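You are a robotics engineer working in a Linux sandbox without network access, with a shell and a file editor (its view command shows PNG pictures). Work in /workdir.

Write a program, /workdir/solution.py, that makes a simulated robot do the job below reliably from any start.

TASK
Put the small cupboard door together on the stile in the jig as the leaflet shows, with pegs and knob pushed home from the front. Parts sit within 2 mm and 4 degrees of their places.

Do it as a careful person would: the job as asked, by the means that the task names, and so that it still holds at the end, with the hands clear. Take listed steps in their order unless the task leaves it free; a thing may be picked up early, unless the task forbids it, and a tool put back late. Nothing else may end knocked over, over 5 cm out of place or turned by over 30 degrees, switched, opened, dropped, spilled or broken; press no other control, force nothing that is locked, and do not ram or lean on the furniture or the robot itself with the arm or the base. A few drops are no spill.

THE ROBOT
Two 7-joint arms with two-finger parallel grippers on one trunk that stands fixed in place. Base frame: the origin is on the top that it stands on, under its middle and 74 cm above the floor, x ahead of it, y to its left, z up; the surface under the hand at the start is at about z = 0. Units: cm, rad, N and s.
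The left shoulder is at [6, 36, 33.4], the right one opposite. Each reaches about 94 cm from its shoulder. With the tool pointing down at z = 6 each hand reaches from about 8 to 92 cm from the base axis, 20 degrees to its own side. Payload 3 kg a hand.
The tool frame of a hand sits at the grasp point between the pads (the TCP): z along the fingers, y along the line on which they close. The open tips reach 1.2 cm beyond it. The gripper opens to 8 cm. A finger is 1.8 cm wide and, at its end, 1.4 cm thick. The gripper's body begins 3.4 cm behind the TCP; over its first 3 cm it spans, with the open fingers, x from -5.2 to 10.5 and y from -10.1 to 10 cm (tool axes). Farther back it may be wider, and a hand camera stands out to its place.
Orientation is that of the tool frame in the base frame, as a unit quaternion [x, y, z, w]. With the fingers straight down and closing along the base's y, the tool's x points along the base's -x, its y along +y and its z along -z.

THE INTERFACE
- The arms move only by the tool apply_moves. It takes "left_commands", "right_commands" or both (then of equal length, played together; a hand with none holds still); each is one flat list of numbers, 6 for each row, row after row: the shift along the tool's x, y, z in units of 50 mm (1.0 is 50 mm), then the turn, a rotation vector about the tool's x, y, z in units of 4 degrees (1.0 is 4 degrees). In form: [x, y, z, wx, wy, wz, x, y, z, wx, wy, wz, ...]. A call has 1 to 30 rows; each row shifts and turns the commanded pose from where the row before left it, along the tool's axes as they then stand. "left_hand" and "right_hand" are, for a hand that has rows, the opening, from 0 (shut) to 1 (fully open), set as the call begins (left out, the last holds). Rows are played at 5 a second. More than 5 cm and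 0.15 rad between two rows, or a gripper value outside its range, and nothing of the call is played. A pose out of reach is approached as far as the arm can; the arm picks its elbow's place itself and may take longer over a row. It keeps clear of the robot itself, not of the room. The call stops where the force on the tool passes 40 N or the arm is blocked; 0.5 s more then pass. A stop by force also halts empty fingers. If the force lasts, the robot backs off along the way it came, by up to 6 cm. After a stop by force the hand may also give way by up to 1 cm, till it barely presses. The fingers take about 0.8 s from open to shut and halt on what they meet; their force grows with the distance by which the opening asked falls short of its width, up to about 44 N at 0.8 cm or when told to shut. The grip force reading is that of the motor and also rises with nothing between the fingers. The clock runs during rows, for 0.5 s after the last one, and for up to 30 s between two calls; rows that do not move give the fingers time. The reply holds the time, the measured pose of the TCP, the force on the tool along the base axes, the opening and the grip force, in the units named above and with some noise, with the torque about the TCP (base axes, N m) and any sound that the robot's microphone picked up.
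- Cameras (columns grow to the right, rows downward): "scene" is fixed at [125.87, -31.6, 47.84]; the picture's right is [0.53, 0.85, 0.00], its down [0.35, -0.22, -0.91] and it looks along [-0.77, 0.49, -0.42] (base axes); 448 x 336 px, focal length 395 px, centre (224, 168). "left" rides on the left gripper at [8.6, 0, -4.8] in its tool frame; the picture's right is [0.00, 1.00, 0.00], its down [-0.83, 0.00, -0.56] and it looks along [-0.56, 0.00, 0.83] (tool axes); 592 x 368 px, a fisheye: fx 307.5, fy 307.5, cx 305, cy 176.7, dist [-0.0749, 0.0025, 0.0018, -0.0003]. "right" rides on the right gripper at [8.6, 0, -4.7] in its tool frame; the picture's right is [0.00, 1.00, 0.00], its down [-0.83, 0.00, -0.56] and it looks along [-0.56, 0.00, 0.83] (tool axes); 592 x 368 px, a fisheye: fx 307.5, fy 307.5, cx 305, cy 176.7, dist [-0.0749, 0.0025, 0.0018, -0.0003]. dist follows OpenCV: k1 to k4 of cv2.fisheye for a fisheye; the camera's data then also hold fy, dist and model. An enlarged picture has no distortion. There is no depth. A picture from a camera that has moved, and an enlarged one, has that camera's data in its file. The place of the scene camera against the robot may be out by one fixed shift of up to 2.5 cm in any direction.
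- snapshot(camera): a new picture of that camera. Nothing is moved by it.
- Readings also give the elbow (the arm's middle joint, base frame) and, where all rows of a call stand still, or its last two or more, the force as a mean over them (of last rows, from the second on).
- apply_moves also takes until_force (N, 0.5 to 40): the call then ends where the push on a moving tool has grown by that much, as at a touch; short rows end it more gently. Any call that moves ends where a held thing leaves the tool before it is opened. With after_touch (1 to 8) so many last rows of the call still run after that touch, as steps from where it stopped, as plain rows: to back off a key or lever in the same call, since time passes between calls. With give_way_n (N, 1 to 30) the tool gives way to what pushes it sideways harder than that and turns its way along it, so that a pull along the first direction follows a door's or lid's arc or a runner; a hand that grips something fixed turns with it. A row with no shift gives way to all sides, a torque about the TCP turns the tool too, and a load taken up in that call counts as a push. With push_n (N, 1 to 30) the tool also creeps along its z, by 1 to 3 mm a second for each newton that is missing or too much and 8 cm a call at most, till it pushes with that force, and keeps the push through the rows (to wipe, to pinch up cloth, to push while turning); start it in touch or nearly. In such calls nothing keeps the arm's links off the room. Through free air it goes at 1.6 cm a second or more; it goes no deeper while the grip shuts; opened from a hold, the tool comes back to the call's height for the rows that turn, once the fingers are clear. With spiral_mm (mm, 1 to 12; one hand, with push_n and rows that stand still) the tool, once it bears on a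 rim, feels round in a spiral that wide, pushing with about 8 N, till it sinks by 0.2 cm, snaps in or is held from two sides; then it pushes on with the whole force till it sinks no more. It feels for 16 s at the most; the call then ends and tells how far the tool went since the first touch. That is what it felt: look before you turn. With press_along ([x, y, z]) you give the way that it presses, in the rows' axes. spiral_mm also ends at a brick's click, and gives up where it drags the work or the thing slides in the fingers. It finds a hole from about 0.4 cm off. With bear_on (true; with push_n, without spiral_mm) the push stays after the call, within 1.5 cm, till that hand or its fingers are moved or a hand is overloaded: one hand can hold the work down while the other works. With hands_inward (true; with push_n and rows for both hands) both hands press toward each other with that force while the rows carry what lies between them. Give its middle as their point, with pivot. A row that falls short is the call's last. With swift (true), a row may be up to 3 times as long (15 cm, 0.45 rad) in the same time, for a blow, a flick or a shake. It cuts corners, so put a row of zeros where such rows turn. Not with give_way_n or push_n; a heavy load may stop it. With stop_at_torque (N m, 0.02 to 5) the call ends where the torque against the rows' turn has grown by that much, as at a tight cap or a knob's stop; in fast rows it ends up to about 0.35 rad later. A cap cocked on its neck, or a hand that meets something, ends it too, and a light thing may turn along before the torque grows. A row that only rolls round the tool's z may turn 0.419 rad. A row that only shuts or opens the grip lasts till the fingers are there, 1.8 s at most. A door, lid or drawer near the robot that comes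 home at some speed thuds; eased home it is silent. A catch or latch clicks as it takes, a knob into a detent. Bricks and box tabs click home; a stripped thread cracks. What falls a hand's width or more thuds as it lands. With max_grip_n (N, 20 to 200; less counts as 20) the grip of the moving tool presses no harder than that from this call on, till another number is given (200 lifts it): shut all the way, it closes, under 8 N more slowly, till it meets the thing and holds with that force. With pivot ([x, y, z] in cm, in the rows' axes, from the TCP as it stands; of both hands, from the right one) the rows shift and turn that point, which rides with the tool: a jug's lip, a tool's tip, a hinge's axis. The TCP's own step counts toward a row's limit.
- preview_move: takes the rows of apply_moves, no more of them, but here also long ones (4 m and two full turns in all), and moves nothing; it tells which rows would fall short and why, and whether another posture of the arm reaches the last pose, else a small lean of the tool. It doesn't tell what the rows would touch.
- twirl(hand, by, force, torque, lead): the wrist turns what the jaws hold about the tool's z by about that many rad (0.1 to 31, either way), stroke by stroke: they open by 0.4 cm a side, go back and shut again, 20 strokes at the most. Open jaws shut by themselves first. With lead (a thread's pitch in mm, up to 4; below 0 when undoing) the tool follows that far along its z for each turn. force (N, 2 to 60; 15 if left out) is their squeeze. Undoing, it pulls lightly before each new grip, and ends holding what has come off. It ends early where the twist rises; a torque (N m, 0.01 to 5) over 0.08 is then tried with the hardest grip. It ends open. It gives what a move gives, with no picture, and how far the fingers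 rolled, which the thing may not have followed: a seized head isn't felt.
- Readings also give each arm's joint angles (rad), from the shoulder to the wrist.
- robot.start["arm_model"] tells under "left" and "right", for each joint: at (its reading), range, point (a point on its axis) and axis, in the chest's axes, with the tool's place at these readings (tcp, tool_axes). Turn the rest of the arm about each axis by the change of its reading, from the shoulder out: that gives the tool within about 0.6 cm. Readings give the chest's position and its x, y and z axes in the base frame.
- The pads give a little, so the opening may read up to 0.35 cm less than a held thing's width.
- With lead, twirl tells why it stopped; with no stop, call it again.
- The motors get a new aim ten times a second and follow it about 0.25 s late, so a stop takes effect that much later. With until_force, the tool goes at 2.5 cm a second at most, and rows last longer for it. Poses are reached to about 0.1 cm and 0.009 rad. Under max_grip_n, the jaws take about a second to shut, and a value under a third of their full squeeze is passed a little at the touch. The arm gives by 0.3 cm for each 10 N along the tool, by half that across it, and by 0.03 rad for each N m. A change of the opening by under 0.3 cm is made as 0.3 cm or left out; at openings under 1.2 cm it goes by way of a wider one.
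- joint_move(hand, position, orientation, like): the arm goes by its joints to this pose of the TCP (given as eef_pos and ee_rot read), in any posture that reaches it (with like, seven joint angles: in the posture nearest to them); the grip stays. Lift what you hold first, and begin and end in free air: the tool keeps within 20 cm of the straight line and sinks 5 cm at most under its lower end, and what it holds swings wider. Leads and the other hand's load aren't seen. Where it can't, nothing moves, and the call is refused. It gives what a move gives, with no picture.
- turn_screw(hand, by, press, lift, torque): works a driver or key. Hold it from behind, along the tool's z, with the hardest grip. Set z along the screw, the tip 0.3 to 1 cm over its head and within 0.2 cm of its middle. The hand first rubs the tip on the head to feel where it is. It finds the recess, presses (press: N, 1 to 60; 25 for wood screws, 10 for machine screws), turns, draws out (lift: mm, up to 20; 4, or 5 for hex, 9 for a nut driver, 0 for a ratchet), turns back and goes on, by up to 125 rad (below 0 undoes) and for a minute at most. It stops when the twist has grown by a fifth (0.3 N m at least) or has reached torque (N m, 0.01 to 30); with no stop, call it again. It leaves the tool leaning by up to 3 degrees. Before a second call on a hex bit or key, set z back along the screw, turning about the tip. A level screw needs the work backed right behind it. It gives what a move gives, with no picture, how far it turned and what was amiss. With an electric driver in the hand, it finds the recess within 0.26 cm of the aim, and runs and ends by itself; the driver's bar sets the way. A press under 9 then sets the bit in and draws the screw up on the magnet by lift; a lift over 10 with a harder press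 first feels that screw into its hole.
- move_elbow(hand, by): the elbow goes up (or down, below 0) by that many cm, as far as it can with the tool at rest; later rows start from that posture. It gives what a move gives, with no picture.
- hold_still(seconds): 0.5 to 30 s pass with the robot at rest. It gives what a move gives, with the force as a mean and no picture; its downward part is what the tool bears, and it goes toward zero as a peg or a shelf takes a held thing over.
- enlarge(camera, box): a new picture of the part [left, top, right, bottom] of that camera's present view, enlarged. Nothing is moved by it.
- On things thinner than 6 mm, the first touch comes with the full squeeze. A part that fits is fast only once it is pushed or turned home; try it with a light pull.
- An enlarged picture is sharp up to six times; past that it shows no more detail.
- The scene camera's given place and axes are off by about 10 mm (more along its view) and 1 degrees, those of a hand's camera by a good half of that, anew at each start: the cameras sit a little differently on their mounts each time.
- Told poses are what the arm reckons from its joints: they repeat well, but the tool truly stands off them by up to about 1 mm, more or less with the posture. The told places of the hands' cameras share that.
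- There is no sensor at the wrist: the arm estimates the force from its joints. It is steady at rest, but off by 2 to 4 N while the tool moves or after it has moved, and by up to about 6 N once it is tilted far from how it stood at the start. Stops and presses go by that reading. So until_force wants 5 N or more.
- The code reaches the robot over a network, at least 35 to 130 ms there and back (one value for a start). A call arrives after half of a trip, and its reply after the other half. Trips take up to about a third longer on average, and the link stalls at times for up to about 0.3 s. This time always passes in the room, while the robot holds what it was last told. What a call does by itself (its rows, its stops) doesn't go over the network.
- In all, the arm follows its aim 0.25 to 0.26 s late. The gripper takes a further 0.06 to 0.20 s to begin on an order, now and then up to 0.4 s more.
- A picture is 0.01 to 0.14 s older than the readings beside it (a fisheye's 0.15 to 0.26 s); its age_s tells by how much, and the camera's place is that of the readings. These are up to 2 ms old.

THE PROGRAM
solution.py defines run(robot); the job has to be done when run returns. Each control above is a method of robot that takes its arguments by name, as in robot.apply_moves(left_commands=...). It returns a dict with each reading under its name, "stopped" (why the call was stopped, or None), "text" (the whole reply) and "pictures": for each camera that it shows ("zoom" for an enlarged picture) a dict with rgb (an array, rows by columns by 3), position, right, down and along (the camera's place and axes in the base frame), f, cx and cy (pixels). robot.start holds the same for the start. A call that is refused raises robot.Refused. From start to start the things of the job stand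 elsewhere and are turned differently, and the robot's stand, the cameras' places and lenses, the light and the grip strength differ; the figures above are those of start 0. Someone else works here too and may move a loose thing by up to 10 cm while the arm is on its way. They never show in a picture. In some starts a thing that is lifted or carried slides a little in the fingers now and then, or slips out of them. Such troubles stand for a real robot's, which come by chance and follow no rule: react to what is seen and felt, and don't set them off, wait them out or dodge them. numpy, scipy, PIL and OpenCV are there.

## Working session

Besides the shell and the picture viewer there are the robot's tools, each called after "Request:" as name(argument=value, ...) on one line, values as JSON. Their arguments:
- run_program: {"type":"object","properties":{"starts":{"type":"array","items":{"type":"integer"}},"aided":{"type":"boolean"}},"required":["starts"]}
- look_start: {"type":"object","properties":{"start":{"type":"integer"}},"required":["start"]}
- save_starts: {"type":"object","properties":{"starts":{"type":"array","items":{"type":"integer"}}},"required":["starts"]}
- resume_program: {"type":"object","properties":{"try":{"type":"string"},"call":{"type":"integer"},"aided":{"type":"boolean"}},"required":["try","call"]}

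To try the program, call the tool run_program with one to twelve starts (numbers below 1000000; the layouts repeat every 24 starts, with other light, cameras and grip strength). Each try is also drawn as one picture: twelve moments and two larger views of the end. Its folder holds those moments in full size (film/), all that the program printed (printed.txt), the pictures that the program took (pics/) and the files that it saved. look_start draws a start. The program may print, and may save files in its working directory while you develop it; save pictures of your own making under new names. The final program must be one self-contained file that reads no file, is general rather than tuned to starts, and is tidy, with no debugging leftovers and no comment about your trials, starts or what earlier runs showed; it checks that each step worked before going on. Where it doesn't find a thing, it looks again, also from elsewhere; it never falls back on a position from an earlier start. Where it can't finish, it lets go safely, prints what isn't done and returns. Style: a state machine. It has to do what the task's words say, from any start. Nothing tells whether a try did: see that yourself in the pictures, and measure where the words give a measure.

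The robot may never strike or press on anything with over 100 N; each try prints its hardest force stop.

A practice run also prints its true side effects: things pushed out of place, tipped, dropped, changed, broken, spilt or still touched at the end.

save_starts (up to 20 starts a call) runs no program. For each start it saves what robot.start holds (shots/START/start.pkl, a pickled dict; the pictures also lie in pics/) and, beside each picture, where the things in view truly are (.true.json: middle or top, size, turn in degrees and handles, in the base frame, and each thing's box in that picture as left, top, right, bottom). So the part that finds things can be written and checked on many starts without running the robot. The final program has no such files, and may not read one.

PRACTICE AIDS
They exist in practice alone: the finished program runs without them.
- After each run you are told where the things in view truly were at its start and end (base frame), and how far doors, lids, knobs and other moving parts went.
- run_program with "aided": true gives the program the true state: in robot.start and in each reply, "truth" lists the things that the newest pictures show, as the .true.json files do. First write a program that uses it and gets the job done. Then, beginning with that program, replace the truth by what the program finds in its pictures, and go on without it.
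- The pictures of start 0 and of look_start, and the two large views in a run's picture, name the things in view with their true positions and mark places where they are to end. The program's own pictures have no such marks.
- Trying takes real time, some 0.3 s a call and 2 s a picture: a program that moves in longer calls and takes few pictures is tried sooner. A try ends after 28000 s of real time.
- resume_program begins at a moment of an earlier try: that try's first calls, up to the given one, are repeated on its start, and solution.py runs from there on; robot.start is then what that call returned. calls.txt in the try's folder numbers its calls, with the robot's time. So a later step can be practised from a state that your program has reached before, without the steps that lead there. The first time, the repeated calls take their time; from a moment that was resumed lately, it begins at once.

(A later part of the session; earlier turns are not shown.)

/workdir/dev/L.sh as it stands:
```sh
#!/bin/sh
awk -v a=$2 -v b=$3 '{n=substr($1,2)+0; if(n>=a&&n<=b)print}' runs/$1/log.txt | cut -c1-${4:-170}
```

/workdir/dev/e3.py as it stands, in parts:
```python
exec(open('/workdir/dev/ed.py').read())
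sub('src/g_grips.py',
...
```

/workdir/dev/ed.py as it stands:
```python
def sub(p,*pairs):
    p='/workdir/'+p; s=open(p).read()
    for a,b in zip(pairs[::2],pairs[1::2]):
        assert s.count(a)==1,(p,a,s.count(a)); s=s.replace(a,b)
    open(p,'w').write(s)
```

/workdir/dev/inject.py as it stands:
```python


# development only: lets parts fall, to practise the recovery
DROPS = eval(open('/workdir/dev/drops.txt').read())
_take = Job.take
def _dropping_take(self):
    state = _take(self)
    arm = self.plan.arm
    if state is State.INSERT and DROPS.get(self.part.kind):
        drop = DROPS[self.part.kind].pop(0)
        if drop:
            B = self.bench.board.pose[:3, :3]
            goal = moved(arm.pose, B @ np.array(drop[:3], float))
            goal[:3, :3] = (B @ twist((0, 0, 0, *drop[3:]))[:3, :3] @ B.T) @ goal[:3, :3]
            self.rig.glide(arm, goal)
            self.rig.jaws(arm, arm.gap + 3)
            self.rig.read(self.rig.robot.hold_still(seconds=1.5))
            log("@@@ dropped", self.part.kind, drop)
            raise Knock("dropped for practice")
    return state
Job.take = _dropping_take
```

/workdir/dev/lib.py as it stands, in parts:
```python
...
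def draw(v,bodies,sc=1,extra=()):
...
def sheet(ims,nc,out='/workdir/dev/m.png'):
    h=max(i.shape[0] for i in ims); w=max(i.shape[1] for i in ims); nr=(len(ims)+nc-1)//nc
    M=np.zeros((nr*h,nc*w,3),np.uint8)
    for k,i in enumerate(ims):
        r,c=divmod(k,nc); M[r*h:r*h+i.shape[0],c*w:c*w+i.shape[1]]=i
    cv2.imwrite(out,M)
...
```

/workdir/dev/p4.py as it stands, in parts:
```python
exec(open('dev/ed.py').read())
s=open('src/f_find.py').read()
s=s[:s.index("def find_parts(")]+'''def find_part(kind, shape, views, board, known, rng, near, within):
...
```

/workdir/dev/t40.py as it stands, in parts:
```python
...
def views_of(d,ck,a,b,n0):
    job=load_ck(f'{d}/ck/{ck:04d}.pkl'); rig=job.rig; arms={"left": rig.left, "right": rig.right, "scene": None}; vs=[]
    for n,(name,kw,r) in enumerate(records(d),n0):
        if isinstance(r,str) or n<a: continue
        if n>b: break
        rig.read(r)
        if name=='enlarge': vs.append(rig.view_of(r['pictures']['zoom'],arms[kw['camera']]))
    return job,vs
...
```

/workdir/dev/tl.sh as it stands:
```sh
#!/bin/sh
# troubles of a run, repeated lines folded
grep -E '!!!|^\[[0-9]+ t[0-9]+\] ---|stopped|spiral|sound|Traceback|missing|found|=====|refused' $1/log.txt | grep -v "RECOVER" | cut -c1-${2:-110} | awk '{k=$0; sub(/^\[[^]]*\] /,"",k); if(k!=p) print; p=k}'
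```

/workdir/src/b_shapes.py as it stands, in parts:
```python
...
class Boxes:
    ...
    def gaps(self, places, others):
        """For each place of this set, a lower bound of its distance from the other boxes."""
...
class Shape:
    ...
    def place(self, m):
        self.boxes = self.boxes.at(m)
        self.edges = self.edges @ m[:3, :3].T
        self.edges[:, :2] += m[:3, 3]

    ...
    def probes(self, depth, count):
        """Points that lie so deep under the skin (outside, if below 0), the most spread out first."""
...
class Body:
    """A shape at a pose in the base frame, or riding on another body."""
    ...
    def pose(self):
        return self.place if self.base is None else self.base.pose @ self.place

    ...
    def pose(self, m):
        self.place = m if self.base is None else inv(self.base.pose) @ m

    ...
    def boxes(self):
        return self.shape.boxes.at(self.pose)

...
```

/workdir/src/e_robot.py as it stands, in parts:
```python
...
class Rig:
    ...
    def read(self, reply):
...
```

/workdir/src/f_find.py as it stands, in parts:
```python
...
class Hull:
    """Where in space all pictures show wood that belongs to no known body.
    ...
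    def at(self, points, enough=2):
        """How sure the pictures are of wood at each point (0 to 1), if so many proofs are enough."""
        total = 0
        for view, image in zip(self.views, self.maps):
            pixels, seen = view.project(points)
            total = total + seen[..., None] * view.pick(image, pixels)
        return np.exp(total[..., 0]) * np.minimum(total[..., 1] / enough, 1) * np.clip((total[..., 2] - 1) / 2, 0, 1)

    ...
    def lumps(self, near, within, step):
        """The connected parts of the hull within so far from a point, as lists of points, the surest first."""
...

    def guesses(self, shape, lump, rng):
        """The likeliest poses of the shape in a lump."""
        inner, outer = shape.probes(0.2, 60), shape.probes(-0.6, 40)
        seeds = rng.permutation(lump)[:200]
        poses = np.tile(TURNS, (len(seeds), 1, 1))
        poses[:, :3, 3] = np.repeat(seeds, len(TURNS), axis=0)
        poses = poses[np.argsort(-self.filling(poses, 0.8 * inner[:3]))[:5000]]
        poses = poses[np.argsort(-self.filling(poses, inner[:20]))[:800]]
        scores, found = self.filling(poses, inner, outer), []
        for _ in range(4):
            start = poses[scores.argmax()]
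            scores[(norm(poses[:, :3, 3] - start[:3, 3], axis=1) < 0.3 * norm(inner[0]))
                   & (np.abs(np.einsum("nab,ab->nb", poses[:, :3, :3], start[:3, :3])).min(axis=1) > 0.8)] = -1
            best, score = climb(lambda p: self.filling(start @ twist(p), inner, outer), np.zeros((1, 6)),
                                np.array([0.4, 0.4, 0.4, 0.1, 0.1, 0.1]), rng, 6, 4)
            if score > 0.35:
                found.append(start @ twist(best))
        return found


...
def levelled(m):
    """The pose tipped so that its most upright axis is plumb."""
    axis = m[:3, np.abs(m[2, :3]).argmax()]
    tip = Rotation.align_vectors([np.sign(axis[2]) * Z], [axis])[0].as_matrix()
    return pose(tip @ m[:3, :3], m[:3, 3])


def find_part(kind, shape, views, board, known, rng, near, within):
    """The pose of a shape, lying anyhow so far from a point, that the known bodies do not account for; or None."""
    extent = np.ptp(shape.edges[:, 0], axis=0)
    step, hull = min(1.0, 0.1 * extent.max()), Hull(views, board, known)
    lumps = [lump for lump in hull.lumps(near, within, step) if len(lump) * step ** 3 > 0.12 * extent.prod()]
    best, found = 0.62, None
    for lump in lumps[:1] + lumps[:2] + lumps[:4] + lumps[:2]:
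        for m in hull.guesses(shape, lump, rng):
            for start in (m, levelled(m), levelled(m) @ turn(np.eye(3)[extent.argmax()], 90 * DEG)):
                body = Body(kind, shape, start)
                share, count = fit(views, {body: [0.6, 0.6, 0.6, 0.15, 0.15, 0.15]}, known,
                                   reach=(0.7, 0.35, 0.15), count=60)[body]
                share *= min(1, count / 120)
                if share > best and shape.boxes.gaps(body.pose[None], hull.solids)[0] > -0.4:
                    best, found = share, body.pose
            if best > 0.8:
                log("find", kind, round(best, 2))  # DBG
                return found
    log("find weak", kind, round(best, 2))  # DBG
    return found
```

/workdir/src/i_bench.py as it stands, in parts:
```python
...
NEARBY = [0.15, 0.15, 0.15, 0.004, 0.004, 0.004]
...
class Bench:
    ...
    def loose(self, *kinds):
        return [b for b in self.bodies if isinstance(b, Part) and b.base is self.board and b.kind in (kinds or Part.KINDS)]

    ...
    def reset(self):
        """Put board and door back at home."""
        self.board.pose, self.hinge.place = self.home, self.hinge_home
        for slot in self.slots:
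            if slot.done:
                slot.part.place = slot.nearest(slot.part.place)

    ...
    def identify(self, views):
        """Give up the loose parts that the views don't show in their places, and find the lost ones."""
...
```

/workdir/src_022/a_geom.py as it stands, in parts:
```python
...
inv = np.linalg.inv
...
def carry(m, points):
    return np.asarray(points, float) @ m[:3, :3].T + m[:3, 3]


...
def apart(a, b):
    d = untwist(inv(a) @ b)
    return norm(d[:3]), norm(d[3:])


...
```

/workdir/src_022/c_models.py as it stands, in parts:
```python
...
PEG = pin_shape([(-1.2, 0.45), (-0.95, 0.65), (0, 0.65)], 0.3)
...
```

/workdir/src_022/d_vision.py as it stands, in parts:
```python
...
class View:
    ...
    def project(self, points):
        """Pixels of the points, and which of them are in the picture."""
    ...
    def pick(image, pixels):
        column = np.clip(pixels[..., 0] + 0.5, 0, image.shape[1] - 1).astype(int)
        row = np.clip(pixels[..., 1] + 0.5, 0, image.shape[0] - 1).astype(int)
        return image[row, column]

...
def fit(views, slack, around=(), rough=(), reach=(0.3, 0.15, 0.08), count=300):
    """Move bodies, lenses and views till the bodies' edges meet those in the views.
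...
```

```bash
cd /workdir; dev/tl.sh runs/026_start14 150; dev/L.sh 026_start14 315 520 | head -120
```

```text
[316 t0] ===== peg left 1.9 True x [ 0.001 -0.767 -0.641] z [ 0.001  0.641 -0.767] at [-10.003   2.246   6.512]
[328 t481] !!! trouble in TAKE dropped for practice
[332 t489] --- SURVEY
[362 t537] missing peg 0.39 84
[363 t537] --- SEARCH
[418 t652] !!! trouble in SEARCH a peg is not to be found
[420 t674] --- SEARCH
[474 t771] !!! trouble in SEARCH a peg is not to be found
[476 t792] --- SEARCH
[499 t826] found peg [ 21.203 -11.547   2.025   0.015   1.524  -0.044]
[500 t826] ===== peg left 2.3 True x [ 0.    -0.765 -0.644] z [-0.     0.644 -0.765] at [-9.979  2.275  6.479]
[512 t858] !!! trouble in TAKE dropped for practice
[516 t866] --- SURVEY
[546 t910] missing peg 0.45 33
[547 t910] --- SEARCH
[602 t1040] !!! trouble in SEARCH a peg is not to be found
[604 t1072] --- SEARCH
[657 t1175] !!! trouble in SEARCH a peg is not to be found
[659 t1207] --- SEARCH
[682 t1240] found peg [ 21.025 -11.464   2.142  -0.566  -3.014  -0.024]
[712 t1304] !!! trouble in SEARCH a peg is not to be found
[714 t1328] --- SEARCH
[767 t1422] !!! trouble in SEARCH a peg is not to be found
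[767 t1422] --- GIVE_UP
[767 t1422] --- FINISH
[316 t0] track 0.88 0.88 [-0.006  0.004  0.   ]
[316 t0] ===== peg left 1.9 True x [ 0.001 -0.767 -0.641] z [ 0.001  0.641 -0.767] at [-10.003   2.246   6.512]
[321 t469]   align 0.82 0.79>0.79 [ 0.001 -0.05   0.007] 
[321 t469] seek peg 0.96 [-0.066  0.011  0.006 -0.007 -0.012  0.017]
[324 t475] shut 1.18 1.3 [ 0.5 -0.6  0.2] 20.6
[328 t481] @@@ dropped peg (0, 0, 0, 0, 0, 0)
[328 t481] !!! trouble in TAKE dropped for practice
[328 t481] --- RECOVER
[332 t489] --- SURVEY
[362 t537] scene 0.84
[362 t537] [ 0.109  0.053  0.771 -0.002  0.005  0.003] [-0.011 -0.446 -0.134 -0.007  0.003  0.003] [-0.141  1.624  0.032  0.007 -0.003 -0.01 ] 0.02 0.03 0.05 0.05 0.04 0.
[362 t537] board board:0.90/1961 hinge:0.81/1107 rail:0.69/492 rail:0.71/657 rail:0.77/512 panel:0.98/62 panel:0.95/62 stile:0.87/1470
[362 t537] missing peg 0.39 84
[362 t537] find weak peg 0.62
[363 t537] track 0.91 0.91 [0. 0. 0.]
[363 t537] --- SEARCH
[388 t595] find weak peg 0.62
[418 t652] scene 0.83
[418 t652] [ 0.138  0.045  0.775 -0.002  0.005  0.002] [-0.009 -0.444 -0.117 -0.006  0.003  0.002] [-0.084  1.664  0.05   0.007 -0.004 -0.01 ] 0.03 0.03 0.05 0.05 0.04 0.
[418 t652] board board:0.90/1955 hinge:0.80/1119 rail:0.71/488 rail:0.69/675 rail:0.76/500 panel:0.98/62 panel:0.95/62 stile:0.87/1456
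[418 t652] find weak peg 0.62
[418 t652] !!! trouble in SEARCH a peg is not to be found
[418 t652] --- RECOVER
[420 t674] track 0.87 0.87 [ 0.  0. -0.]
[420 t674] --- SEARCH
[444 t711] find weak peg 0.62
[474 t771] scene 0.83
[474 t771] [ 0.117  0.059  0.76  -0.002  0.005  0.002] [-0.025 -0.429 -0.14  -0.007  0.003  0.003] [-0.076  1.661  0.051  0.007 -0.004 -0.01 ] 0.03 0.04 0.05 0.05 0.05 0.
[474 t771] board board:0.89/1954 hinge:0.80/1116 rail:0.71/502 rail:0.70/664 rail:0.77/507 panel:0.98/62 panel:0.95/62 stile:0.87/1456
[474 t771] find weak peg 0.62
[474 t771] !!! trouble in SEARCH a peg is not to be found
[474 t771] --- RECOVER
[476 t792] track 0.88 0.88 [0. 0. 0.]
[476 t792] --- SEARCH
[499 t826] find weak peg 0.67
[499 t826] found peg [ 21.203 -11.547   2.025   0.015   1.524  -0.044]
[500 t826] track 0.9 0.88 [-0.     0.003  0.   ]
[500 t826] ===== peg left 2.3 True x [ 0.    -0.765 -0.644] z [-0.     0.644 -0.765] at [-9.979  2.275  6.479]
[505 t845]   align 0.81 0.79>0.79 [ 0.042 -0.097 -0.115] 
[505 t845] seek peg 0.97 [-0.04   0.025  0.022 -0.008 -0.014  0.02 ]
[508 t851] shut 1.18 1.3 [1.7 0.1 0.8] 21.3
[512 t858] @@@ dropped peg (-5, -1, 2, 0, 0, 0.5)
[512 t858] !!! trouble in TAKE dropped for practice
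[512 t858] --- RECOVER
[516 t866] --- SURVEY
```

```bash
cd /workdir; export OMP_NUM_THREADS=1; ls runs/026_start14/ck runs/026_start14/k | head -60; python3 dev/t37.py 026_start14 363 390 2>&1 | head -40; cat dev/t37.py; grep -n "def records" -A16 dev/lib.py
```

```text
runs/026_start14/ck:
0315.pkl
0332.pkl
0362.pkl
0419.pkl
0475.pkl
0499.pkl
0516.pkl
0546.pkl
0603.pkl
0658.pkl
0713.pkl

runs/026_start14/k:
0321_refit.jpg
0321_refit.pkl
0388_search.jpg
0388_search.pkl
0444_search.jpg
0444_search.pkl
0499_search.jpg
0499_search.pkl
0505_refit.jpg
0505_refit.pkl
0572_search.jpg
0572_search.pkl
0627_search.jpg
0627_search.pkl
0682_search.jpg
0682_search.pkl
0737_search.jpg
0737_search.pkl
363 hold_still {'seconds': np.float64(0.7)}
    t 1236.1 right [39.05, -48.68, 46.03] F [-0.7, 1.5, 0.9] gap 2.15 0.2 q [-0.37 -0.65  0.    2.35  0.    1.44 -0.37] 
365 joint_move {'hand': 'left', 'position': array([38.99, 48.57, 46.  ])}
    t 1238.3 left [38.98, 48.61, 45.99] F [-1.3, 0.8, 0.9] gap 0.0 16.3 q [-0.36 -0.65 -0.01  2.35 -0.    1.44 -0.36] 
366 hold_still {'seconds': np.float64(0.7)}
    t 1239.5 right [39.05, -48.68, 46.03] F [-0.5, 0.8, 0.6] gap 2.15 0.0 q [-0.37 -0.65  0.    2.35  0.    1.44 -0.37] 
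368 joint_move {'hand': 'right', 'position': array([61.34, -6.36, 34.02])}
    t 1259.4 right [61.35, -6.33, 33.94] F [-1.3, 0.4, 1.1] gap 2.15 0.1 q [ 0.64  0.34 -0.03  1.6  -0.42  1.4  -1.16] 
369 hold_still {'seconds': np.float64(0.7)}
    t 1260.6 right [61.41, -6.45, 34.01] F [-0.5, -0.4, -0.4] gap 2.15 0.1 q [ 0.64  0.34 -0.03  1.6  -0.42  1.4  -1.16] 
371 joint_move {'hand': 'right', 'position': array([ 73.07, -20.58,  28.62])}
    t 1263.1 right [73.11, -20.63, 28.68] F [0.0, -0.5, 1.4] gap 2.15 0.0 q [ 0.14  0.89  0.04  0.8   0.18  1.86 -1.08] 
372 hold_still {'seconds': np.float64(0.7)}
    t 1264.4 right [73.11, -20.62, 28.68] F [0.0, -0.5, 1.4] gap 2.15 0.0 q [ 0.14  0.88  0.04  0.8   0.18  1.86 -1.08] 
374 joint_move {'hand': 'right', 'position': array([ 46.14, -22.82,  36.38])}
    t 1268.0 right [46.17, -22.84, 36.35] F [-1.4, 0.6, 2.4] gap 2.15 0.0 q [ 0.06 -0.33  0.    2.38  0.64  1.32  0.36] 
375 hold_still {'seconds': np.float64(0.7)}
    t 1269.2 right [46.18, -22.83, 36.35] F [-1.3, 0.6, 2.4] gap 2.15 0.1 q [ 0.06 -0.32  0.    2.38  0.64  1.32  0.36] 
377 joint_move {'hand': 'right', 'position': array([38.53, -6.07, 39.57])}
    t 1274.0 right [38.6, -6.07, 39.58] F [-0.1, -1.4, 0.8] gap 2.15 0.1 q [ 0.8  -0.26  0.01  2.17 -0.16  1.4  -2.41] 
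378 hold_still {'seconds': np.float64(0.7)}
    t 1275.3 right [38.6, -6.07, 39.59] F [-0.1, -1.4, 0.8] gap 2.15 0.1 q [ 0.8  -0.26  0.01  2.17 -0.16  1.4  -2.4 ] 
380 joint_move {'hand': 'right', 'position': array([ 38.99, -48.63,  46.  ])}
    t 1279.0 right [38.97, -48.67, 46.02] F [-1.2, 2.0, 1.4] gap 2.15 0.1 q [-0.37 -0.65  0.    2.35  0.    1.44 -0.37] 
381 hold_still {'seconds': np.float64(0.7)}
    t 1280.3 right [38.99, -48.66, 46.0] F [-1.2, 1.9, 1.5] gap 2.15 0.1 q [-0.37 -0.65  0.    2.35  0.    1.44 -0.37] 
382 joint_move {'hand': 'left', 'position': array([54.82,  7.33, 35.83])}
    t 1283.5 left [54.82, 7.43, 35.87] F [0.8, -0.1, 0.6] gap 0.0 16.8 q [ 0.51  0.18 -0.03  1.74  0.13  1.46 -0.27] 
383 hold_still {'seconds': np.float64(0.7)}
    t 1284.8 right [38.98, -48.65, 46.0] F [-0.8, 1.7, 1.1] gap 2.15 0.0 q [-0.37 -0.65  0.    2.35  0.    1.44 -0.37] 
385 joint_move {'hand': 'left', 'position': array([78.1 ,  8.33, 27.18])}
    t 1289.1 left [78.05, 8.31, 27.13] F [-0.8, 0.3, 2.4] gap 0.0 16.3 q [ 0.27  0.9   0.08  0.86  0.15  1.43 -2.15] 
386 hold_still {'seconds': np.float64(0.7)}
    t 1290.4 right [38.98, -48.66, 46.0] F [-0.8, 1.5, 0.6] gap 2.15 0.0 q [-0.37 -0.65  0.    2.35  0.    1.44 -0.37] 
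388 joint_move {'hand': 'left', 'position': array([36.31, -4.91, 30.53])}
    t 1294.2 left [36.26, -4.95, 30.56] F [-0.6, -1.7, 1.7] gap 0.0 17.0 q [ 1.04 -0.2   0.02  2.5  -1.25  0.69 -1.1 ] 
389 hold_still {'seconds': np.float64(0.7)}
    t 1295.4 right [38.98, -48.66, 46.0] F [-0.9, 1.4, 0.6] gap 2.15 0.2 q [-0.37 -0.65  0.    2.35  0.    1.44 -0.37] 
exec(open('/workdir/dev/lib.py').read())
d='/workdir/runs/'+sys.argv[1]; a,b=int(sys.argv[2]),int(sys.argv[3])
for n,(name,kw,r) in enumerate(records(d)):
    if a<=n<=b and name!='enlarge':
        h='left' if 'left_commands' in kw or kw.get('hand')=='left' else 'right'
        print(n,name,{k:(len(v)//6 if 'commands' in k else np.round(v,2) if k!='hand' else v) for k,v in kw.items() if k not in('like','orientation')})
        if isinstance(r,str): print('   ',r); continue
        print('    t',r['time'],h,r[h+'_eef_pos'],'F',r[h+'_wrist_force'],'gap',r[h+'_finger_gap'],r[h+'_gripper_force'],'q',np.round(r[h+'_joint angles'],2),(r['stopped'] or '')[:400])
    if n>b: break
33:def records(d):
34-    f=open(d+'/rec.pkl','rb')
35-    while True:
36-        try: n,kw,r=pickle.load(f)
37-        except EOFError: return
38-        yield n,kw,unpack(r)
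39-class End(BaseException): pass
40-class Replay:
41-    class Refused(Exception): pass
42-    def __init__(s,d,upto=10**9):
43-        s.it=records(d); s.start=next(s.it)[2]; s.n=0; s.upto=upto; s.truth=s.start.get('truth'); s.time=0
44-    def __getattr__(s,name):
45-        def call(**kw):
46-            s.n+=1
47-            try: n,k,r=next(s.it)
48-            except StopIteration: raise End('end')
49-            if n!=name or s.n>s.upto: raise End(f'call {s.n}: recorded {n}, asked {name}')
```

```bash
cd /workdir; export OMP_NUM_THREADS=1; cat > dev/t43.py <<'E'
exec(open('/workdir/dev/t40.py').read().split("if __name__")[0])
d='/workdir/runs/026_start14'
ims=[]
for ck,a,e,trues in ((362,363,388,[(21.2,-11.2,2.05)]),(713,714,737,None),(546,547,572,None)):
    job,vs=views_of(d,ck,a,e,315); b=job.bench; b.reset()
    fit(vs, {b.board: None, b.hinge: None, **dict.fromkeys(vs, NEARBY)}, b.bodies, reach=(0.3, 0.15))
    print(ck,len(vs),[(l.kind,l.near if l.near is None else carry(inv(b.board.pose),l.near)) for l in b.lost],[ (p.kind, np.round(p.place[:3,3],1)) for p in b.loose()])
    T=carry(b.board.pose,trues) if trues else np.array([[39.9,30.3,2.1],[41.5,35.2,2.0]])
    print(carry(inv(b.board.pose),T))
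    hull=Hull(vs,b.board,b.bodies); print(hull.at(T),np.round([ (v.pick(m,v.project(T)[0])) for v,m in zip(vs,hull.maps)],2).transpose(1,0,2))
    for l in hull.lumps(T[0],20,.31)[:6]: print(len(l),carry(inv(b.board.pose),l.mean(axis=0)))
    for v in vs[:6]:
        im=draw(v,b.bodies,1); p=v.project(T.mean(0)[None])[0][0]; x,y=p.astype(int); im=np.pad(im,((130,130),(130,130),(0,0)))
        ims.append(np.ascontiguousarray(im[max(y,0):max(y,0)+260,max(x,0):max(x,0)+260]))
sheet(ims,6)
E
python3 dev/t43.py
```

```text
362 8 [('peg', array([ 23.062, -11.481,   3.206]))] [('peg', array([ 18.5, -11.5,   3.2])), ('peg', array([ 27.5, -11.5,   3.2])), ('peg', array([ 32. , -11.5,   3.2])), ('knob', array([25. , -4.5,  3.2]))]
[[ 21.2  -11.2    2.05]]
[1.] [[[0. 0. 0.]
  [0. 1. 1.]
  [0. 1. 1.]
  [0. 1. 1.]
  [0. 1. 1.]
  [0. 1. 1.]
  [0. 1. 1.]
  [0. 0. 0.]]]
80 [ 21.303 -11.84    2.186]
166 [  3.603 -19.905   9.651]
4 [  1.665 -20.76   12.28 ]
3 [  9.88 -19.52   8.56]
1 [25.69 -5.26  2.67]
2 [ 29.255 -20.14   10.265]
713 8 [('peg', None)] [('peg', array([ 18.5, -11.5,   3.2])), ('peg', array([ 32. , -11.5,   3.2])), ('knob', array([25. , -4.5,  3.2])), ('peg', array([ 21. , -11.5,   2.1]))]
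[[ 21.156 -11.163   1.937]
 [ 23.485 -15.761   1.827]]
[0. 1.] [[[ 0.    0.    0.  ]
  [-0.    0.    0.  ]
  [ 0.    0.    0.  ]
  [ 0.    0.    0.  ]
  [ 0.    0.    0.  ]
  [ 0.    0.    0.  ]
  [ 0.    0.    0.  ]
  [ 0.    0.    0.  ]]

 [[ 0.    1.    1.  ]
  [ 0.    0.    0.  ]
  [ 0.    1.    1.  ]
  [ 0.    1.    1.  ]
  [ 0.    1.    1.  ]
  [-1.61  1.    1.  ]
  [-0.    0.    0.  ]
  [ 0.    1.    1.  ]]]
131 [ 23.41  -15.606   2.071]
146 [ 21.952 -18.335   4.997]
64 [ 16.322 -19.932  11.263]
6 [ 13.246 -19.83   14.708]
3 [ 15.83  -19.21    7.733]
4 [ 12.161 -20.14   15.69 ]
546 8 [('peg', array([ 21.959, -12.651,  11.065])), ('peg', array([ 21.203, -11.547,   2.025]))] [('peg', array([ 18.5, -11.5,   3.2])), ('peg', array([ 32. , -11.5,   3.2])), ('knob', array([25. , -4.5,  3.2]))]
[[ 21.164 -11.176   1.99 ]
 [ 23.496 -15.773   1.884]]
[1. 1.] [[[0. 0. 0.]
  [0. 1. 1.]
  [0. 1. 1.]
  [0. 1. 1.]
  [0. 1. 1.]
  [0. 1. 1.]
  [0. 1. 1.]
  [0. 0. 0.]]

 [[0. 1. 1.]
  [0. 1. 1.]
  [0. 1. 1.]
  [0. 1. 1.]
  [0. 1. 1.]
  [0. 1. 1.]
  [0. 1. 1.]
  [0. 1. 1.]]]
78 [ 23.302 -15.383   2.106]
92 [ 21.072 -11.497   2.202]
2 [  8.139 -19.83   10.42 ]
2 [  5.969 -19.83   10.42 ]
3 [ 25.344 -19.83   11.35 ]
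3 [ 36.814 -11.977  15.277]
```

View /workdir/dev/m.png

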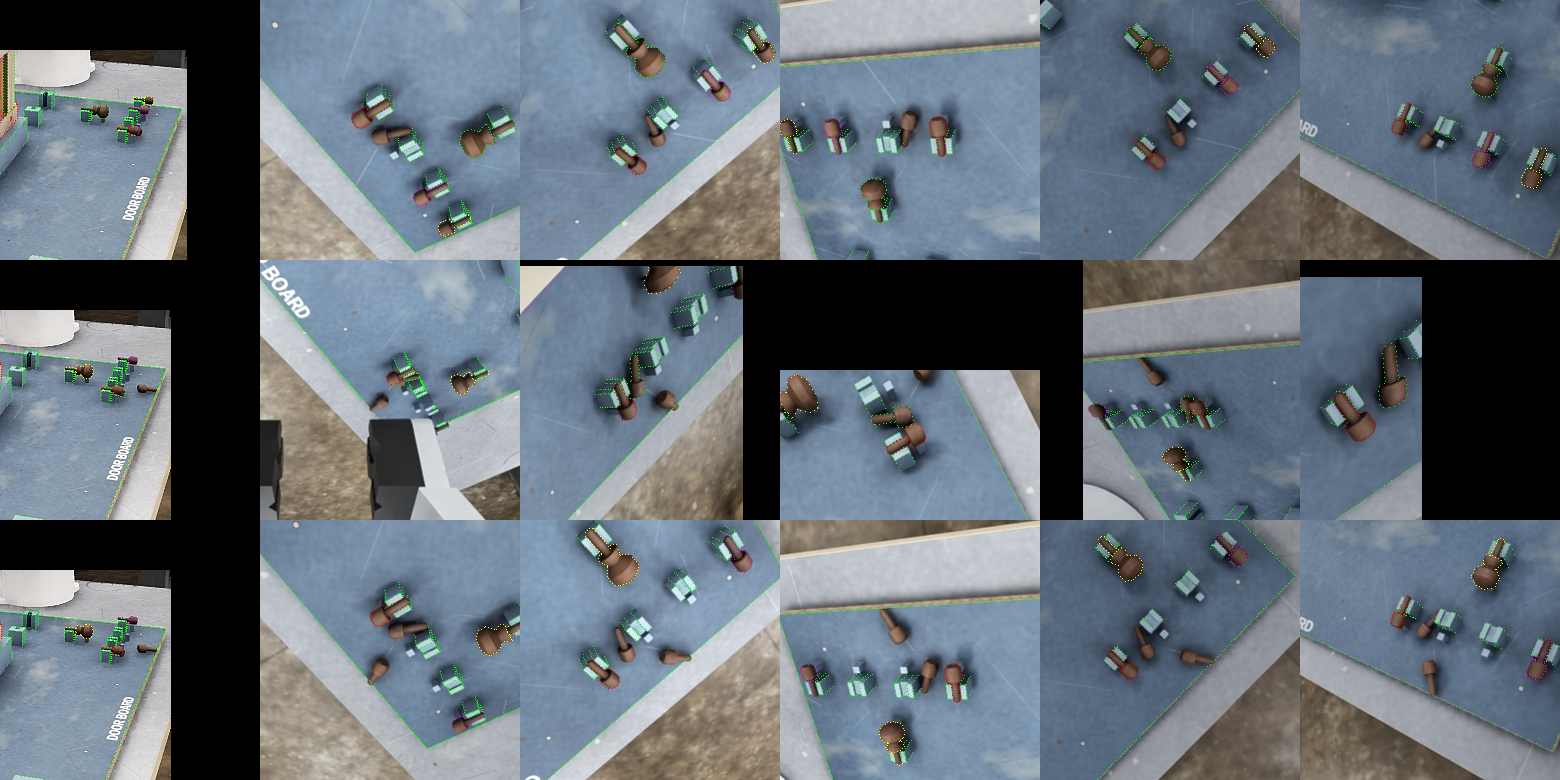

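```bash
cd /workdir; export OMP_NUM_THREADS=1; grep -n "def probes" -A14 src/b_shapes.py; grep -n "def turned" -A22 src/b_shapes.py; cat src/d_vision.py | sed -n 95,241p; cat > dev/t44.py <<'E'
exec(open('/workdir/dev/t40.py').read().split("if __name__")[0])
d='/workdir/runs/026_start14'
rng=np.random.default_rng(0); shape=PEG
for ck,a,e in ((362,363,388),(546,547,572)):
    job,vs=views_of(d,ck,a,e,315); b=job.bench; b.reset()
    fit(vs, {b.board: None, b.hinge: None, **dict.fromkeys(vs, NEARBY)}, b.bodies, reach=(0.3, 0.15))
    hull=Hull(vs,b.board,b.bodies)
    for l in hull.lumps(b.lost[0].near,20,.31)[:2]:
      print(len(l),carry(inv(b.board.pose),l.mean(axis=0)), np.ptp(carry(inv(b.board.pose),l),axis=0))
      for m in hull.guesses(shape,l,rng):
        for start in (m, levelled(m)):
            body=Body('peg',shape,start)
            share,count=fit(vs,{body:[0.6,0.6,0.6,0.15,0.15,0.15]},b.bodies,reach=(0.7,0.35,0.15),count=60)[body]
            P=inv(b.board.pose)@body.pose; M=inv(b.board.pose)@m
            print('   ',np.round(M[:3,3],2),np.round(M[:3,1],2),np.round(P[:3,3],2),np.round(P[:3,1],2),round(share,2),count,shape.boxes.gaps(body.pose[None],hull.solids)[0].round(2))
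E
python3 dev/t44.py
```

```text
145:    def probes(self, depth, count):
146-        """Points that lie so deep under the skin (outside, if below 0), the most spread out first."""
147-        rng = np.random.default_rng(0)
148-        corners = np.concatenate([carry(m, CORNERS * h) for m, h in zip(self.boxes.poses, self.boxes.halves)])
149-        cloud = rng.uniform(corners.min(axis=0) - 1, corners.max(axis=0) + 1, (30000, 3))
150-        cloud = cloud[np.abs(self.boxes.distances(cloud).min(axis=0) + depth) < 0.06]
151-        far, chosen = norm(cloud - cloud.mean(axis=0), axis=1) + 100, []
152-        for _ in range(count):
153-            chosen.append(cloud[far.argmax()])
154-            far = np.minimum(far, norm(cloud - chosen[-1], axis=1))
155-        return np.array(chosen)
156-
157-    def turned(self, profile):
158-        """A lathe-turned thing along y, from pairs of y and radius."""
159-        angles = np.arange(36) * math.pi / 18
157:    def turned(self, profile):
158-        """A lathe-turned thing along y, from pairs of y and radius."""
159-        angles = np.arange(36) * math.pi / 18
160-        self.loft([np.column_stack([r * np.cos(angles), np.full(36, y), r * np.sin(angles)])
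161-                   for y, r in profile], smooth=True, tone=1)
162-        for (y0, r0), (y1, r1) in zip(profile, profile[1:]):
163-            if abs(y1 - y0) > 0.1:
164-                r = min(r0, r1)
165-                for k in range(4):
166-                    slab = Boxes.span((-0.92 * r, 0.92 * r), (y0, y1), (-0.38 * r, 0.38 * r))
167-                    self.boxes += slab.at(turn(Y, k * math.pi / 4))
168-
169-
170-def oblong(x, y, z):
171-    return np.array([[x[0], y[0], z], [x[1], y[0], z], [x[1], y[1], z], [x[0], y[1], z]], float)
172-
173-
174-def both(half, middle=0.0):
175-    return middle - half, middle + half
176-
177-
178-class Body:
179-    """A shape at a pose in the base frame, or riding on another body."""
        by_colour takes only the outline against the ground, with the normals toward the warmer side.
        """
        edges = body.shape.edges
        sight = unit(carry(inv(body.pose), self.eye) - edges[:, :2].mean(axis=1))
        one, two = (sight * edges[:, 2]).sum(axis=1), (sight * edges[:, 3]).sum(axis=1)
        thin = np.minimum(np.abs(one), np.abs(two)) < 0.06
        rim = one * two < 0
        keep = np.where(body.shape.smooth, rim, (np.maximum(one, two) > 0.06) & (rim | ~thin))
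        if by_colour:
            keep &= edges[:, 4].any(axis=1) & (rim | (one == two))
        edges = edges[keep]
        ends = carry(inv(self.pose) @ body.pose, edges[:, :2])
        lengths = norm(edges[:, 1] - edges[:, 0], axis=1)
        seen = norm(np.cross(ends[:, 1] - ends[:, 0], unit(ends.mean(axis=1))), axis=1)
        marks = np.concatenate([[0], np.cumsum(seen)])
        if marks[-1] < 1e-6:
            return np.zeros((0, 3)), np.zeros((0, 2))
        step = max(marks[-1] / (4 * count), 3 * norm(ends, axis=2).min() / self.f)
        places = np.arange(step / 2, marks[-1], step)
        which = np.searchsorted(marks, places) - 1
        share = (places - marks[which]) / seen[which]
        way = edges[which, 1] - edges[which, 0]
        points = edges[which, 0] + share[:, None] * way
        world = carry(body.pose, points)
        pixels, good = self.project(world)
        ahead, _ = self.project(carry(body.pose, points + 0.02 * way / lengths[which, None]))
        good[good] = ~(screens.grown(-0.03) + self.robot_boxes).hide(self.eye, world[good])
        chosen = np.nonzero(good)[0]
        if len(chosen) > count:
            chosen = chosen[np.linspace(0, len(chosen) - 1, count).astype(int)]
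        normals = unit(ahead - pixels)[:, ::-1] * [1, -1]
        if by_colour:
            aside, _ = self.project(carry(body.pose, points + 0.02 * edges[which, 4]))
            normals *= np.sign(((aside - pixels) * normals).sum(axis=1))[:, None]
        return points[chosen], normals[chosen]

    def edges_near(self, pixels, normals, reach, by_colour=False):
        """Offsets and strengths of the clearest edges that cross each normal."""
        stride = max(1.0, reach / 14)
        offsets = np.arange(-math.ceil(reach / stride) - 2, math.ceil(reach / stride) + 3) * stride
        layers = self.layers if stride < 1.5 else cv2.GaussianBlur(self.layers, (0, 0), 0.5 * stride)
        tangents = normals[:, ::-1] * [-1, 1]
        strips = []
        for aside in (-2 * stride, 0, 2 * stride):
            grid = (pixels + aside * tangents)[:, None] + offsets[:, None] * normals[:, None]
            strip = cv2.remap(layers, grid.astype(np.float32), None, cv2.INTER_LINEAR,
                              borderMode=cv2.BORDER_REPLICATE)
            strips.append(strip[:, 2:] - strip[:, :-2])
        if by_colour:
            slope = 0.6 * np.min([strip[..., 1] for strip in strips], axis=0)
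        else:
            slope = norm(sum(strips), axis=2) / 3 - 0.5 * norm(strips[0] - strips[2], axis=2)
        before, here, after = slope[:, :-2], slope[:, 1:-1], slope[:, 2:]
        peaks = np.where((here >= before) & (here > after), here, 0)
        best = np.argsort(-peaks, axis=1)[:, :4]
        before, here, after, strength = (np.take_along_axis(a, best, 1) for a in (before, here, after, peaks))
        fine = 0.5 * (after - before) / np.maximum(2 * here - before - after, 1e-6)
        return offsets[2:-2][best] + stride * np.clip(fine, -0.5, 0.5), strength


FAINT = 0.035


def relived(views):
    """Each view in turn, with the hands put back to where they were when it was taken."""
    for view in views:
        now = {hand: hand.place for hand in view.hands}
        for hand in now:
            hand.place = view.hands[hand]
        try:
            yield view
        finally:
            for hand in now:
                hand.place = now[hand]


def fit(views, slack, around=(), rough=(), reach=(0.3, 0.15, 0.08), count=300):
    """Move bodies, lenses and views till the bodies' edges meet those in the views.

    slack maps each of them to how far it may go: six numbers in its own frame, a pair of a frame
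    and such numbers, or None for a body that only goes along with its base. rough and reach list
    how far, in cm, each round looks: first for steps in colour, then for any edge.
    Returns for each body the share of its visible edge points that lie on an edge, and their number.
    """
    bodies = [thing for thing in slack if isinstance(thing, Body)]
    things = [thing for thing in slack if slack[thing] is not None]
    fields = [{Lens: "fix", View: "sway"}.get(type(thing), "place") for thing in things]
    column = {thing: 6 * k for k, thing in enumerate(things)}
    state, origin, pivot, widths = np.zeros(6 * len(things)), {}, {}, []
    for thing, field in zip(things, fields):
        given = slack[thing]
        pivot[thing] = inv(thing.pose) @ given[0] if len(given) == 2 else np.eye(4)
        origin[thing] = thing.place if field == "place" else np.eye(4)
        widths.append(np.maximum(given[1] if len(given) == 2 else given, 1e-5))
        if field != "place":
            state[column[thing]:column[thing] + 6] = untwist(getattr(thing, field))
    stiffness = 1 / np.concatenate(widths + [np.zeros(0)]) ** 2

    def sightings(view, span, by_colour):
        """For each body, points on its edges, their normals, and the edges in the view that may be theirs."""
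        screens = boxes_of(bodies + [b for b in around if b not in slack])
        for body in bodies:
            points, normals = view.outline(body, screens, count, by_colour)
            if len(points) >= 4:
                world = carry(body.pose, points)
                pixels, _ = view.project(world)
                width = max(3.0, span * view.f / np.median(norm(world - view.eye, axis=1)))
                offsets, strength = view.edges_near(pixels, normals, width, by_colour)
                yield body, points, normals, (pixels * normals).sum(axis=1)[:, None] + offsets, strength, width

    tally = {}
    for span, by_colour in [(r, True) for r in rough] + [(r, False) for r in reach]:
        groups = {view: list(sightings(view, span, by_colour)) for view in relived(views)}
        for share in (0.7, 0.5, 0.3, 0.2) if things else (0.2,):
            square, pull = np.diag(stiffness), -stiffness * state
            tally = {body: np.zeros(2) for body in bodies}
            for view, (body, points, normals, aims, strength, width) in ((v, g) for v in relived(views) for g in groups[v]):
                p = carry(inv(view.pose) @ body.pose, points)
                pixels = view.centre + view.f * p[:, :2] / p[:, 2:]
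                misses = aims - (pixels * normals).sum(axis=1)[:, None]
                scale = max(0.9, share * width)
                belief = np.clip(strength / 0.12, 0, 1) * (strength > FAINT) / (1 + (misses / scale) ** 2) ** 2
                miss = np.take_along_axis(misses, belief.argmax(axis=1)[:, None], 1)[:, 0]
                weight = belief.max(axis=1) / max(1.0, 0.5 * scale) ** 2 * min(1.0, 120 / len(points))
                near = max(1.3, 0.03 * view.f / np.median(p[:, 2]))
                tally[body] += ((np.abs(misses) < near) & (strength > FAINT)).any(axis=1).sum(), len(points)
                grad = np.column_stack([normals, -(normals * p[:, :2]).sum(axis=1) / p[:, 2]]) * view.f / p[:, 2:]
                blocks = [(column[c], -np.hstack([grad, np.cross(p, grad)])) for c in (view.lens, view) if c in column]
                for mover, sign in [(b, 1) for b in body.lineage()] + [(view.base, -1)]:
                    if mover in column:
                        into = inv(mover.pose @ pivot[mover]) @ view.pose
                        turned = grad @ into[:3, :3].T
                        blocks.append((column[mover], sign * np.hstack([turned, np.cross(carry(into, p), turned)])))
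                for i, a in blocks:
                    pull[i:i + 6] += a.T @ (weight * miss)
                    for j, b in blocks:
                        square[i:i + 6, j:j + 6] += a.T @ (weight[:, None] * b)
            state += np.linalg.solve(square, pull)
            for thing, field in zip(things, fields):
                step = twist(state[column[thing]:column[thing] + 6])
                setattr(thing, field, origin[thing] @ pivot[thing] @ step @ inv(pivot[thing]))
    return {body: (float(hits / max(total, 1)), int(total)) for body, (hits, total) in tally.items()}


def overall(shares):
    """The share of all edge points of a fit that lie on an edge."""
    return sum(share * count for share, count in shares) / max(1, sum(count for _, count in shares))
80 [ 21.305 -11.84    2.186] [0.93 2.48 1.55]
    [ 21.27 -12.11   2.39] [ 0.04 -0.04  1.  ] [ 21.21 -12.15   2.42] [ 0.03 -0.    1.  ] 0.53 205 -0.2
    [ 21.27 -12.11   2.39] [ 0.04 -0.04  1.  ] [ 21.21 -12.14   2.4 ] [0.03 0.   1.  ] 0.51 204 -0.22
    [ 21.1  -12.67   2.1 ] [-0.05 -0.98  0.18] [ 21.16 -12.65   2.15] [-0.11 -0.99  0.09] 0.42 242 0.03
    [ 21.1  -12.67   2.1 ] [-0.05 -0.98  0.18] [ 21.1  -12.64   1.97] [-0.2  -0.97 -0.16] 0.47 239 -0.04
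    [ 20.88 -12.43   1.72] [-0.49 -0.34 -0.8 ] [ 21.01 -12.31   1.61] [-0.36 -0.43 -0.83] 0.82 127 -1.4
    [ 20.88 -12.43   1.72] [-0.49 -0.34 -0.8 ] [ 21.1  -12.17   1.58] [-0.11 -0.1  -0.99] 0.84 133 -1.6
    [ 21.23 -11.99   2.42] [ 0.06 -0.12  0.99] [ 21.19 -12.2    2.47] [-0.01 -0.17  0.98] 0.52 205 -0.19
    [ 21.23 -11.99   2.42] [ 0.06 -0.12  0.99] [ 21.16 -12.05   2.64] [-0.04  0.14  0.99] 0.57 215 -0.01
106 [  4.527 -19.903   9.648] [3.41 0.93 3.72]
    [  4.01 -19.92   8.48] [-0.08 -0.49 -0.87] [  4.14 -19.77   8.41] [-0.12 -0.33 -0.94] 0.23 113 5.0
    [  4.01 -19.92   8.48] [-0.08 -0.49 -0.87] [  4.21 -19.76   8.67] [ 0.05  0.21 -0.98] 0.41 113 5.0
    [  4.46 -19.53   8.63] [ 0.17  0.36 -0.92] [  4.38 -19.57   8.62] [ 0.1   0.38 -0.92] 0.35 114 5.0
    [  4.46 -19.53   8.63] [ 0.17  0.36 -0.92] [  4.66 -19.8    8.74] [ 0.06  0.26 -0.96] 0.42 114 5.0
    [  4.15 -19.47   8.42] [ 0.09  0.39 -0.91] [  4.27 -19.61   8.45] [ 0.11  0.45 -0.89] 0.36 113 5.0
    [  4.15 -19.47   8.42] [ 0.09  0.39 -0.91] [  4.41 -19.76   8.53] [ 0.01  0.26 -0.97] 0.35 112 5.0
    [  3.72 -19.45   8.68] [ 0.46  0.63 -0.63] [  3.78 -19.63   8.54] [ 0.45  0.67 -0.59] 0.27 109 5.0
    [  3.72 -19.45   8.68] [ 0.46  0.63 -0.63] [  3.94 -19.47   8.6 ] [-0.01  0.08 -1.  ] 0.37 113 5.0
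81 [ 23.318 -15.394   2.104] [2.17 2.48 1.24]
    [ 23.13 -14.79   2.67] [0.   0.41 0.91] [ 23.13 -14.79   2.62] [0.   0.44 0.9 ] 0.48 236 -0.05
    [ 23.13 -14.79   2.67] [0.   0.41 0.91] [ 23.17 -15.03   2.77] [ 0.14 -0.04  0.99] 0.5 232 0.12
    [ 23.03 -14.91   1.58] [-0.01  0.13 -0.99] [ 23.05 -14.93   1.74] [-0.08  0.16 -0.98] 0.69 143 -1.43
    [ 23.03 -14.91   1.58] [-0.01  0.13 -0.99] [ 23.06 -14.97   1.74] [-0.07  0.11 -0.99] 0.69 143 -1.43
    [ 23.25 -15.05   2.43] [ 0.03 -0.05  1.  ] [ 23.18 -15.15   2.78] [ 0.16 -0.25  0.95] 0.52 231 0.11
    [ 23.25 -15.05   2.43] [ 0.03 -0.05  1.  ] [ 23.17 -15.12   2.79] [ 0.14 -0.2   0.97] 0.51 231 0.12
    [ 23.3  -14.64   2.39] [0.45 0.71 0.54] [ 23.3  -14.53   2.44] [0.3  0.77 0.56] 0.37 254 -0.03
    [ 23.3  -14.64   2.39] [0.45 0.71 0.54] [ 23.26 -14.47   2.2 ] [0.22 0.97 0.08] 0.43 256 0.11
94 [ 21.109 -11.486   2.235] [1.55 2.79 1.86]
    [ 20.66 -11.8    1.72] [-0.56  0.53 -0.64] [ 20.55 -11.71   1.62] [-0.47  0.48 -0.74] 0.66 130 -1.28
    [ 20.66 -11.8    1.72] [-0.56  0.53 -0.64] [ 20.89 -12.02   1.64] [ 0.1  -0.09 -0.99] 0.81 132 -1.53
    [ 20.92 -12.07   1.71] [ 0.22  0.11 -0.97] [ 20.92 -11.99   1.66] [ 0.16 -0.04 -0.99] 0.79 132 -1.51
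    [ 20.92 -12.07   1.71] [ 0.22  0.11 -0.97] [ 20.88 -12.02   1.68] [ 0.13 -0.1  -0.99] 0.83 132 -1.49
    [ 20.51 -12.43   1.84] [-0.65 -0.56 -0.52] [ 20.59 -12.29   1.73] [-0.47 -0.65 -0.59] 0.66 151 -0.95
    [ 20.51 -12.43   1.84] [-0.65 -0.56 -0.52] [ 20.4  -12.27   2.04] [-0.78 -0.62 -0.07] 0.49 233 0.03
    [ 20.89 -11.84   2.51] [ 0.04 -0.08  1.  ] [ 20.88 -11.95   2.63] [0.09 0.08 0.99] 0.59 213 -0.02
    [ 20.89 -11.84   2.51] [ 0.04 -0.08  1.  ] [ 20.83 -11.96   2.67] [-0.03  0.07  1.  ] 0.63 214 0.05
```

```bash
cd /workdir; export OMP_NUM_THREADS=1; python3 - <<'E'
exec(open('dev/ed.py').read())
sub('src/f_find.py', '''    def guesses(self, shape, lump, rng):
        """The likeliest poses of the shape in a lump."""
        inner, outer = shape.probes(0.2, 60), shape.probes(-0.6, 40)''','''    def guesses(self, shape, lump, step, rng):
        """The likeliest poses of the shape in a lump whose points lie so far apart."""
        inner, outer = shape.probes(0.2 * step, 60), shape.probes(-0.3 - 0.3 * step, 40)''',
"np.array([0.4, 0.4, 0.4, 0.1, 0.1, 0.1]), rng, 6, 4)","np.repeat([0.4 * step, 0.1], 3), rng, 6, 4)",
"hull.guesses(shape, lump, rng)","hull.guesses(shape, lump, step, rng)")
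E
dev/build.sh dev/inject.py; cat > dev/t45.py <<'E'
import time
exec(open('/workdir/dev/t40.py').read().split("if __name__")[0])
for d,n0,ck,a,e in [('026_start14',315,*x) for x in ((362,363,388),(419,420,444),(475,476,499),(546,547,572),(603,604,627),(658,659,682),(713,714,737))]+[('025_start14',194,775,777,798)]:
    job,vs=views_of('/workdir/runs/'+d,ck,a,e,n0); b=job.bench; b.reset()
    fit(vs, {b.board: None, b.hinge: None, **dict.fromkeys(vs, NEARBY)}, b.bodies, reach=(0.3, 0.15))
    print('==',ck,len(b.lost)); t=time.time()
    b.identify(vs); print(time.time()-t,len(b.lost))
E
python3 dev/t45.py
```

```text
2774 solution.py
== 362 1
find peg 0.92
found peg [ 21.371 -11.578   2.083  -0.224  -1.473  -0.282]
1.7579548358917236 0
== 419 1
find weak peg 0.62
14.183267593383789 1
== 475 1
find peg 0.88
found peg [ 21.364 -11.577   2.103   0.011  -0.088  -0.324]
2.8861944675445557 0
== 546 2
find peg 0.93
found peg [ 23.38  -15.461   2.054  -2.274  -0.49   -1.288]
find peg 0.92
found peg [ 21.049 -11.464   2.119  -0.302  -1.647  -0.294]
2.4546656608581543 0
== 603 2
find weak peg 0.62
find weak peg 0.62
19.83400535583496 2
== 658 2
find peg 0.93
found peg [ 23.371 -15.443   2.057  -1.67   -0.242  -1.909]
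find peg 0.89
found peg [ 21.035 -11.46    2.135  -0.282  -1.683  -0.299]
3.8509316444396973 0
== 713 1
find weak peg 0.78
found peg [ 23.391 -15.475   2.065  -2.189  -0.488  -1.327]
12.022423267364502 0
== 775 1
find peg 0.9
found peg [30.272 -8.46   2.081 -0.061  1.746  0.038]
0.9622533321380615 0
```

Request:
resume_program(try="022_start14", call=315, aided=true)

```text
start 14: the program ran to its end; ended at 831 s after 219 calls; force stops 0; side effects: none; picture: runs/027_start14/film.png
truly, at the start (base frame, cm): knob stile middle [54.8, 15.2, 3.0], turned 135.0 degrees; end rail middle [66.3, 12.2, 2.4], turned 31.0 degrees; middle rail middle [52.7, -18.5, 2.4], turned -121.0 degrees; end rail middle [33.8, -2.2, 2.4], turned -121.0 degrees; cherry door panel middle [26.5, 22.3, 6.5], turned 135.0 degrees; cherry door panel middle [21.2, 17.0, 6.5], turned 135.0 degrees; walnut peg middle [41.8, 28.4, 3.2], turned 135.0 degrees; walnut peg middle [38.6, 31.6, 3.2], turned 135.0 degrees; walnut peg middle [35.5, 34.8, 3.2], turned 135.0 degrees; walnut peg middle [32.3, 37.9, 3.2], turned 135.0 degrees; walnut door knob middle [32.7, 28.5, 3.2], turned 135.0 degrees; hinge stile middle [43.5, 3.9, 6.0], turned 135.0 degrees; door board middle [47.0, 7.4, 3.6], turned 135.0 degrees
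truly, at the end (base frame, cm): knob stile middle [43.5, 3.8, 18.2], turned 135.0 degrees; end rail middle [36.4, 10.9, 12.1], turned -45.0 degrees; middle rail middle [43.5, 3.8, 12.1], turned -45.0 degrees; end rail middle [50.5, -3.3, 12.1], turned 135.0 degrees; cherry door panel middle [47.0, 0.2, 12.1], turned 135.0 degrees; cherry door panel middle [39.9, 7.4, 12.1], turned 135.0 degrees; walnut peg middle [40.5, 24.8, 2.1], turned 137.0 degrees; walnut peg middle [39.3, 29.9, 2.1], turned -31.0 degrees; walnut peg middle [45.7, 25.9, 2.1], turned -83.0 degrees; walnut peg middle [51.1, -2.7, 6.3], turned 137.0 degrees; walnut door knob middle [32.7, 28.5, 3.2], turned 136.0 degrees
Not done: peg, peg, peg, knob (no hand can get at the peg)
real 454 cpu 80
```

```bash
cd /workdir; dev/tl.sh runs/027_start14 150
```

```text
[316 t0] ===== peg left 1.9 True x [ 0.001 -0.767 -0.641] z [ 0.001  0.641 -0.767] at [-10.003   2.246   6.512]
[328 t481] !!! trouble in TAKE dropped for practice
[332 t490] --- SURVEY
[362 t535] missing peg 0.41 85
[363 t535] --- SEARCH
[388 t585] found peg [ 21.433 -10.806   2.112   0.004  -0.305   0.252]
[389 t585] ===== peg left 2.1 True x [ 0.001 -0.765 -0.644] z [ 0.001  0.644 -0.765] at [-9.984  2.276  6.487]
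[401 t608] !!! trouble in TAKE dropped for practice
[405 t615] --- SURVEY
[435 t662] found peg [ 14.199 -11.914   2.088  -1.744   0.541   1.887]
[436 t662] ===== peg left 2.5 True x [ 0.    -0.765 -0.644] z [ 0.     0.644 -0.765] at [-9.978  2.277  6.481]
[475 t720] ===== peg left 2.9 True x [ 0.    -0.765 -0.644] z [ 0.     0.644 -0.765] at [10.022  2.28   6.489]
[487 t741] !!! trouble in TAKE dropped for practice
[491 t749] --- SURVEY
[521 t796] found peg [16.939 -7.979  2.096 -0.084  0.016  0.029]
[522 t796] !!! trouble in CHOOSE no hand can get at the peg
[534 t831] --- GIVE_UP
[534 t831] --- FINISH
```

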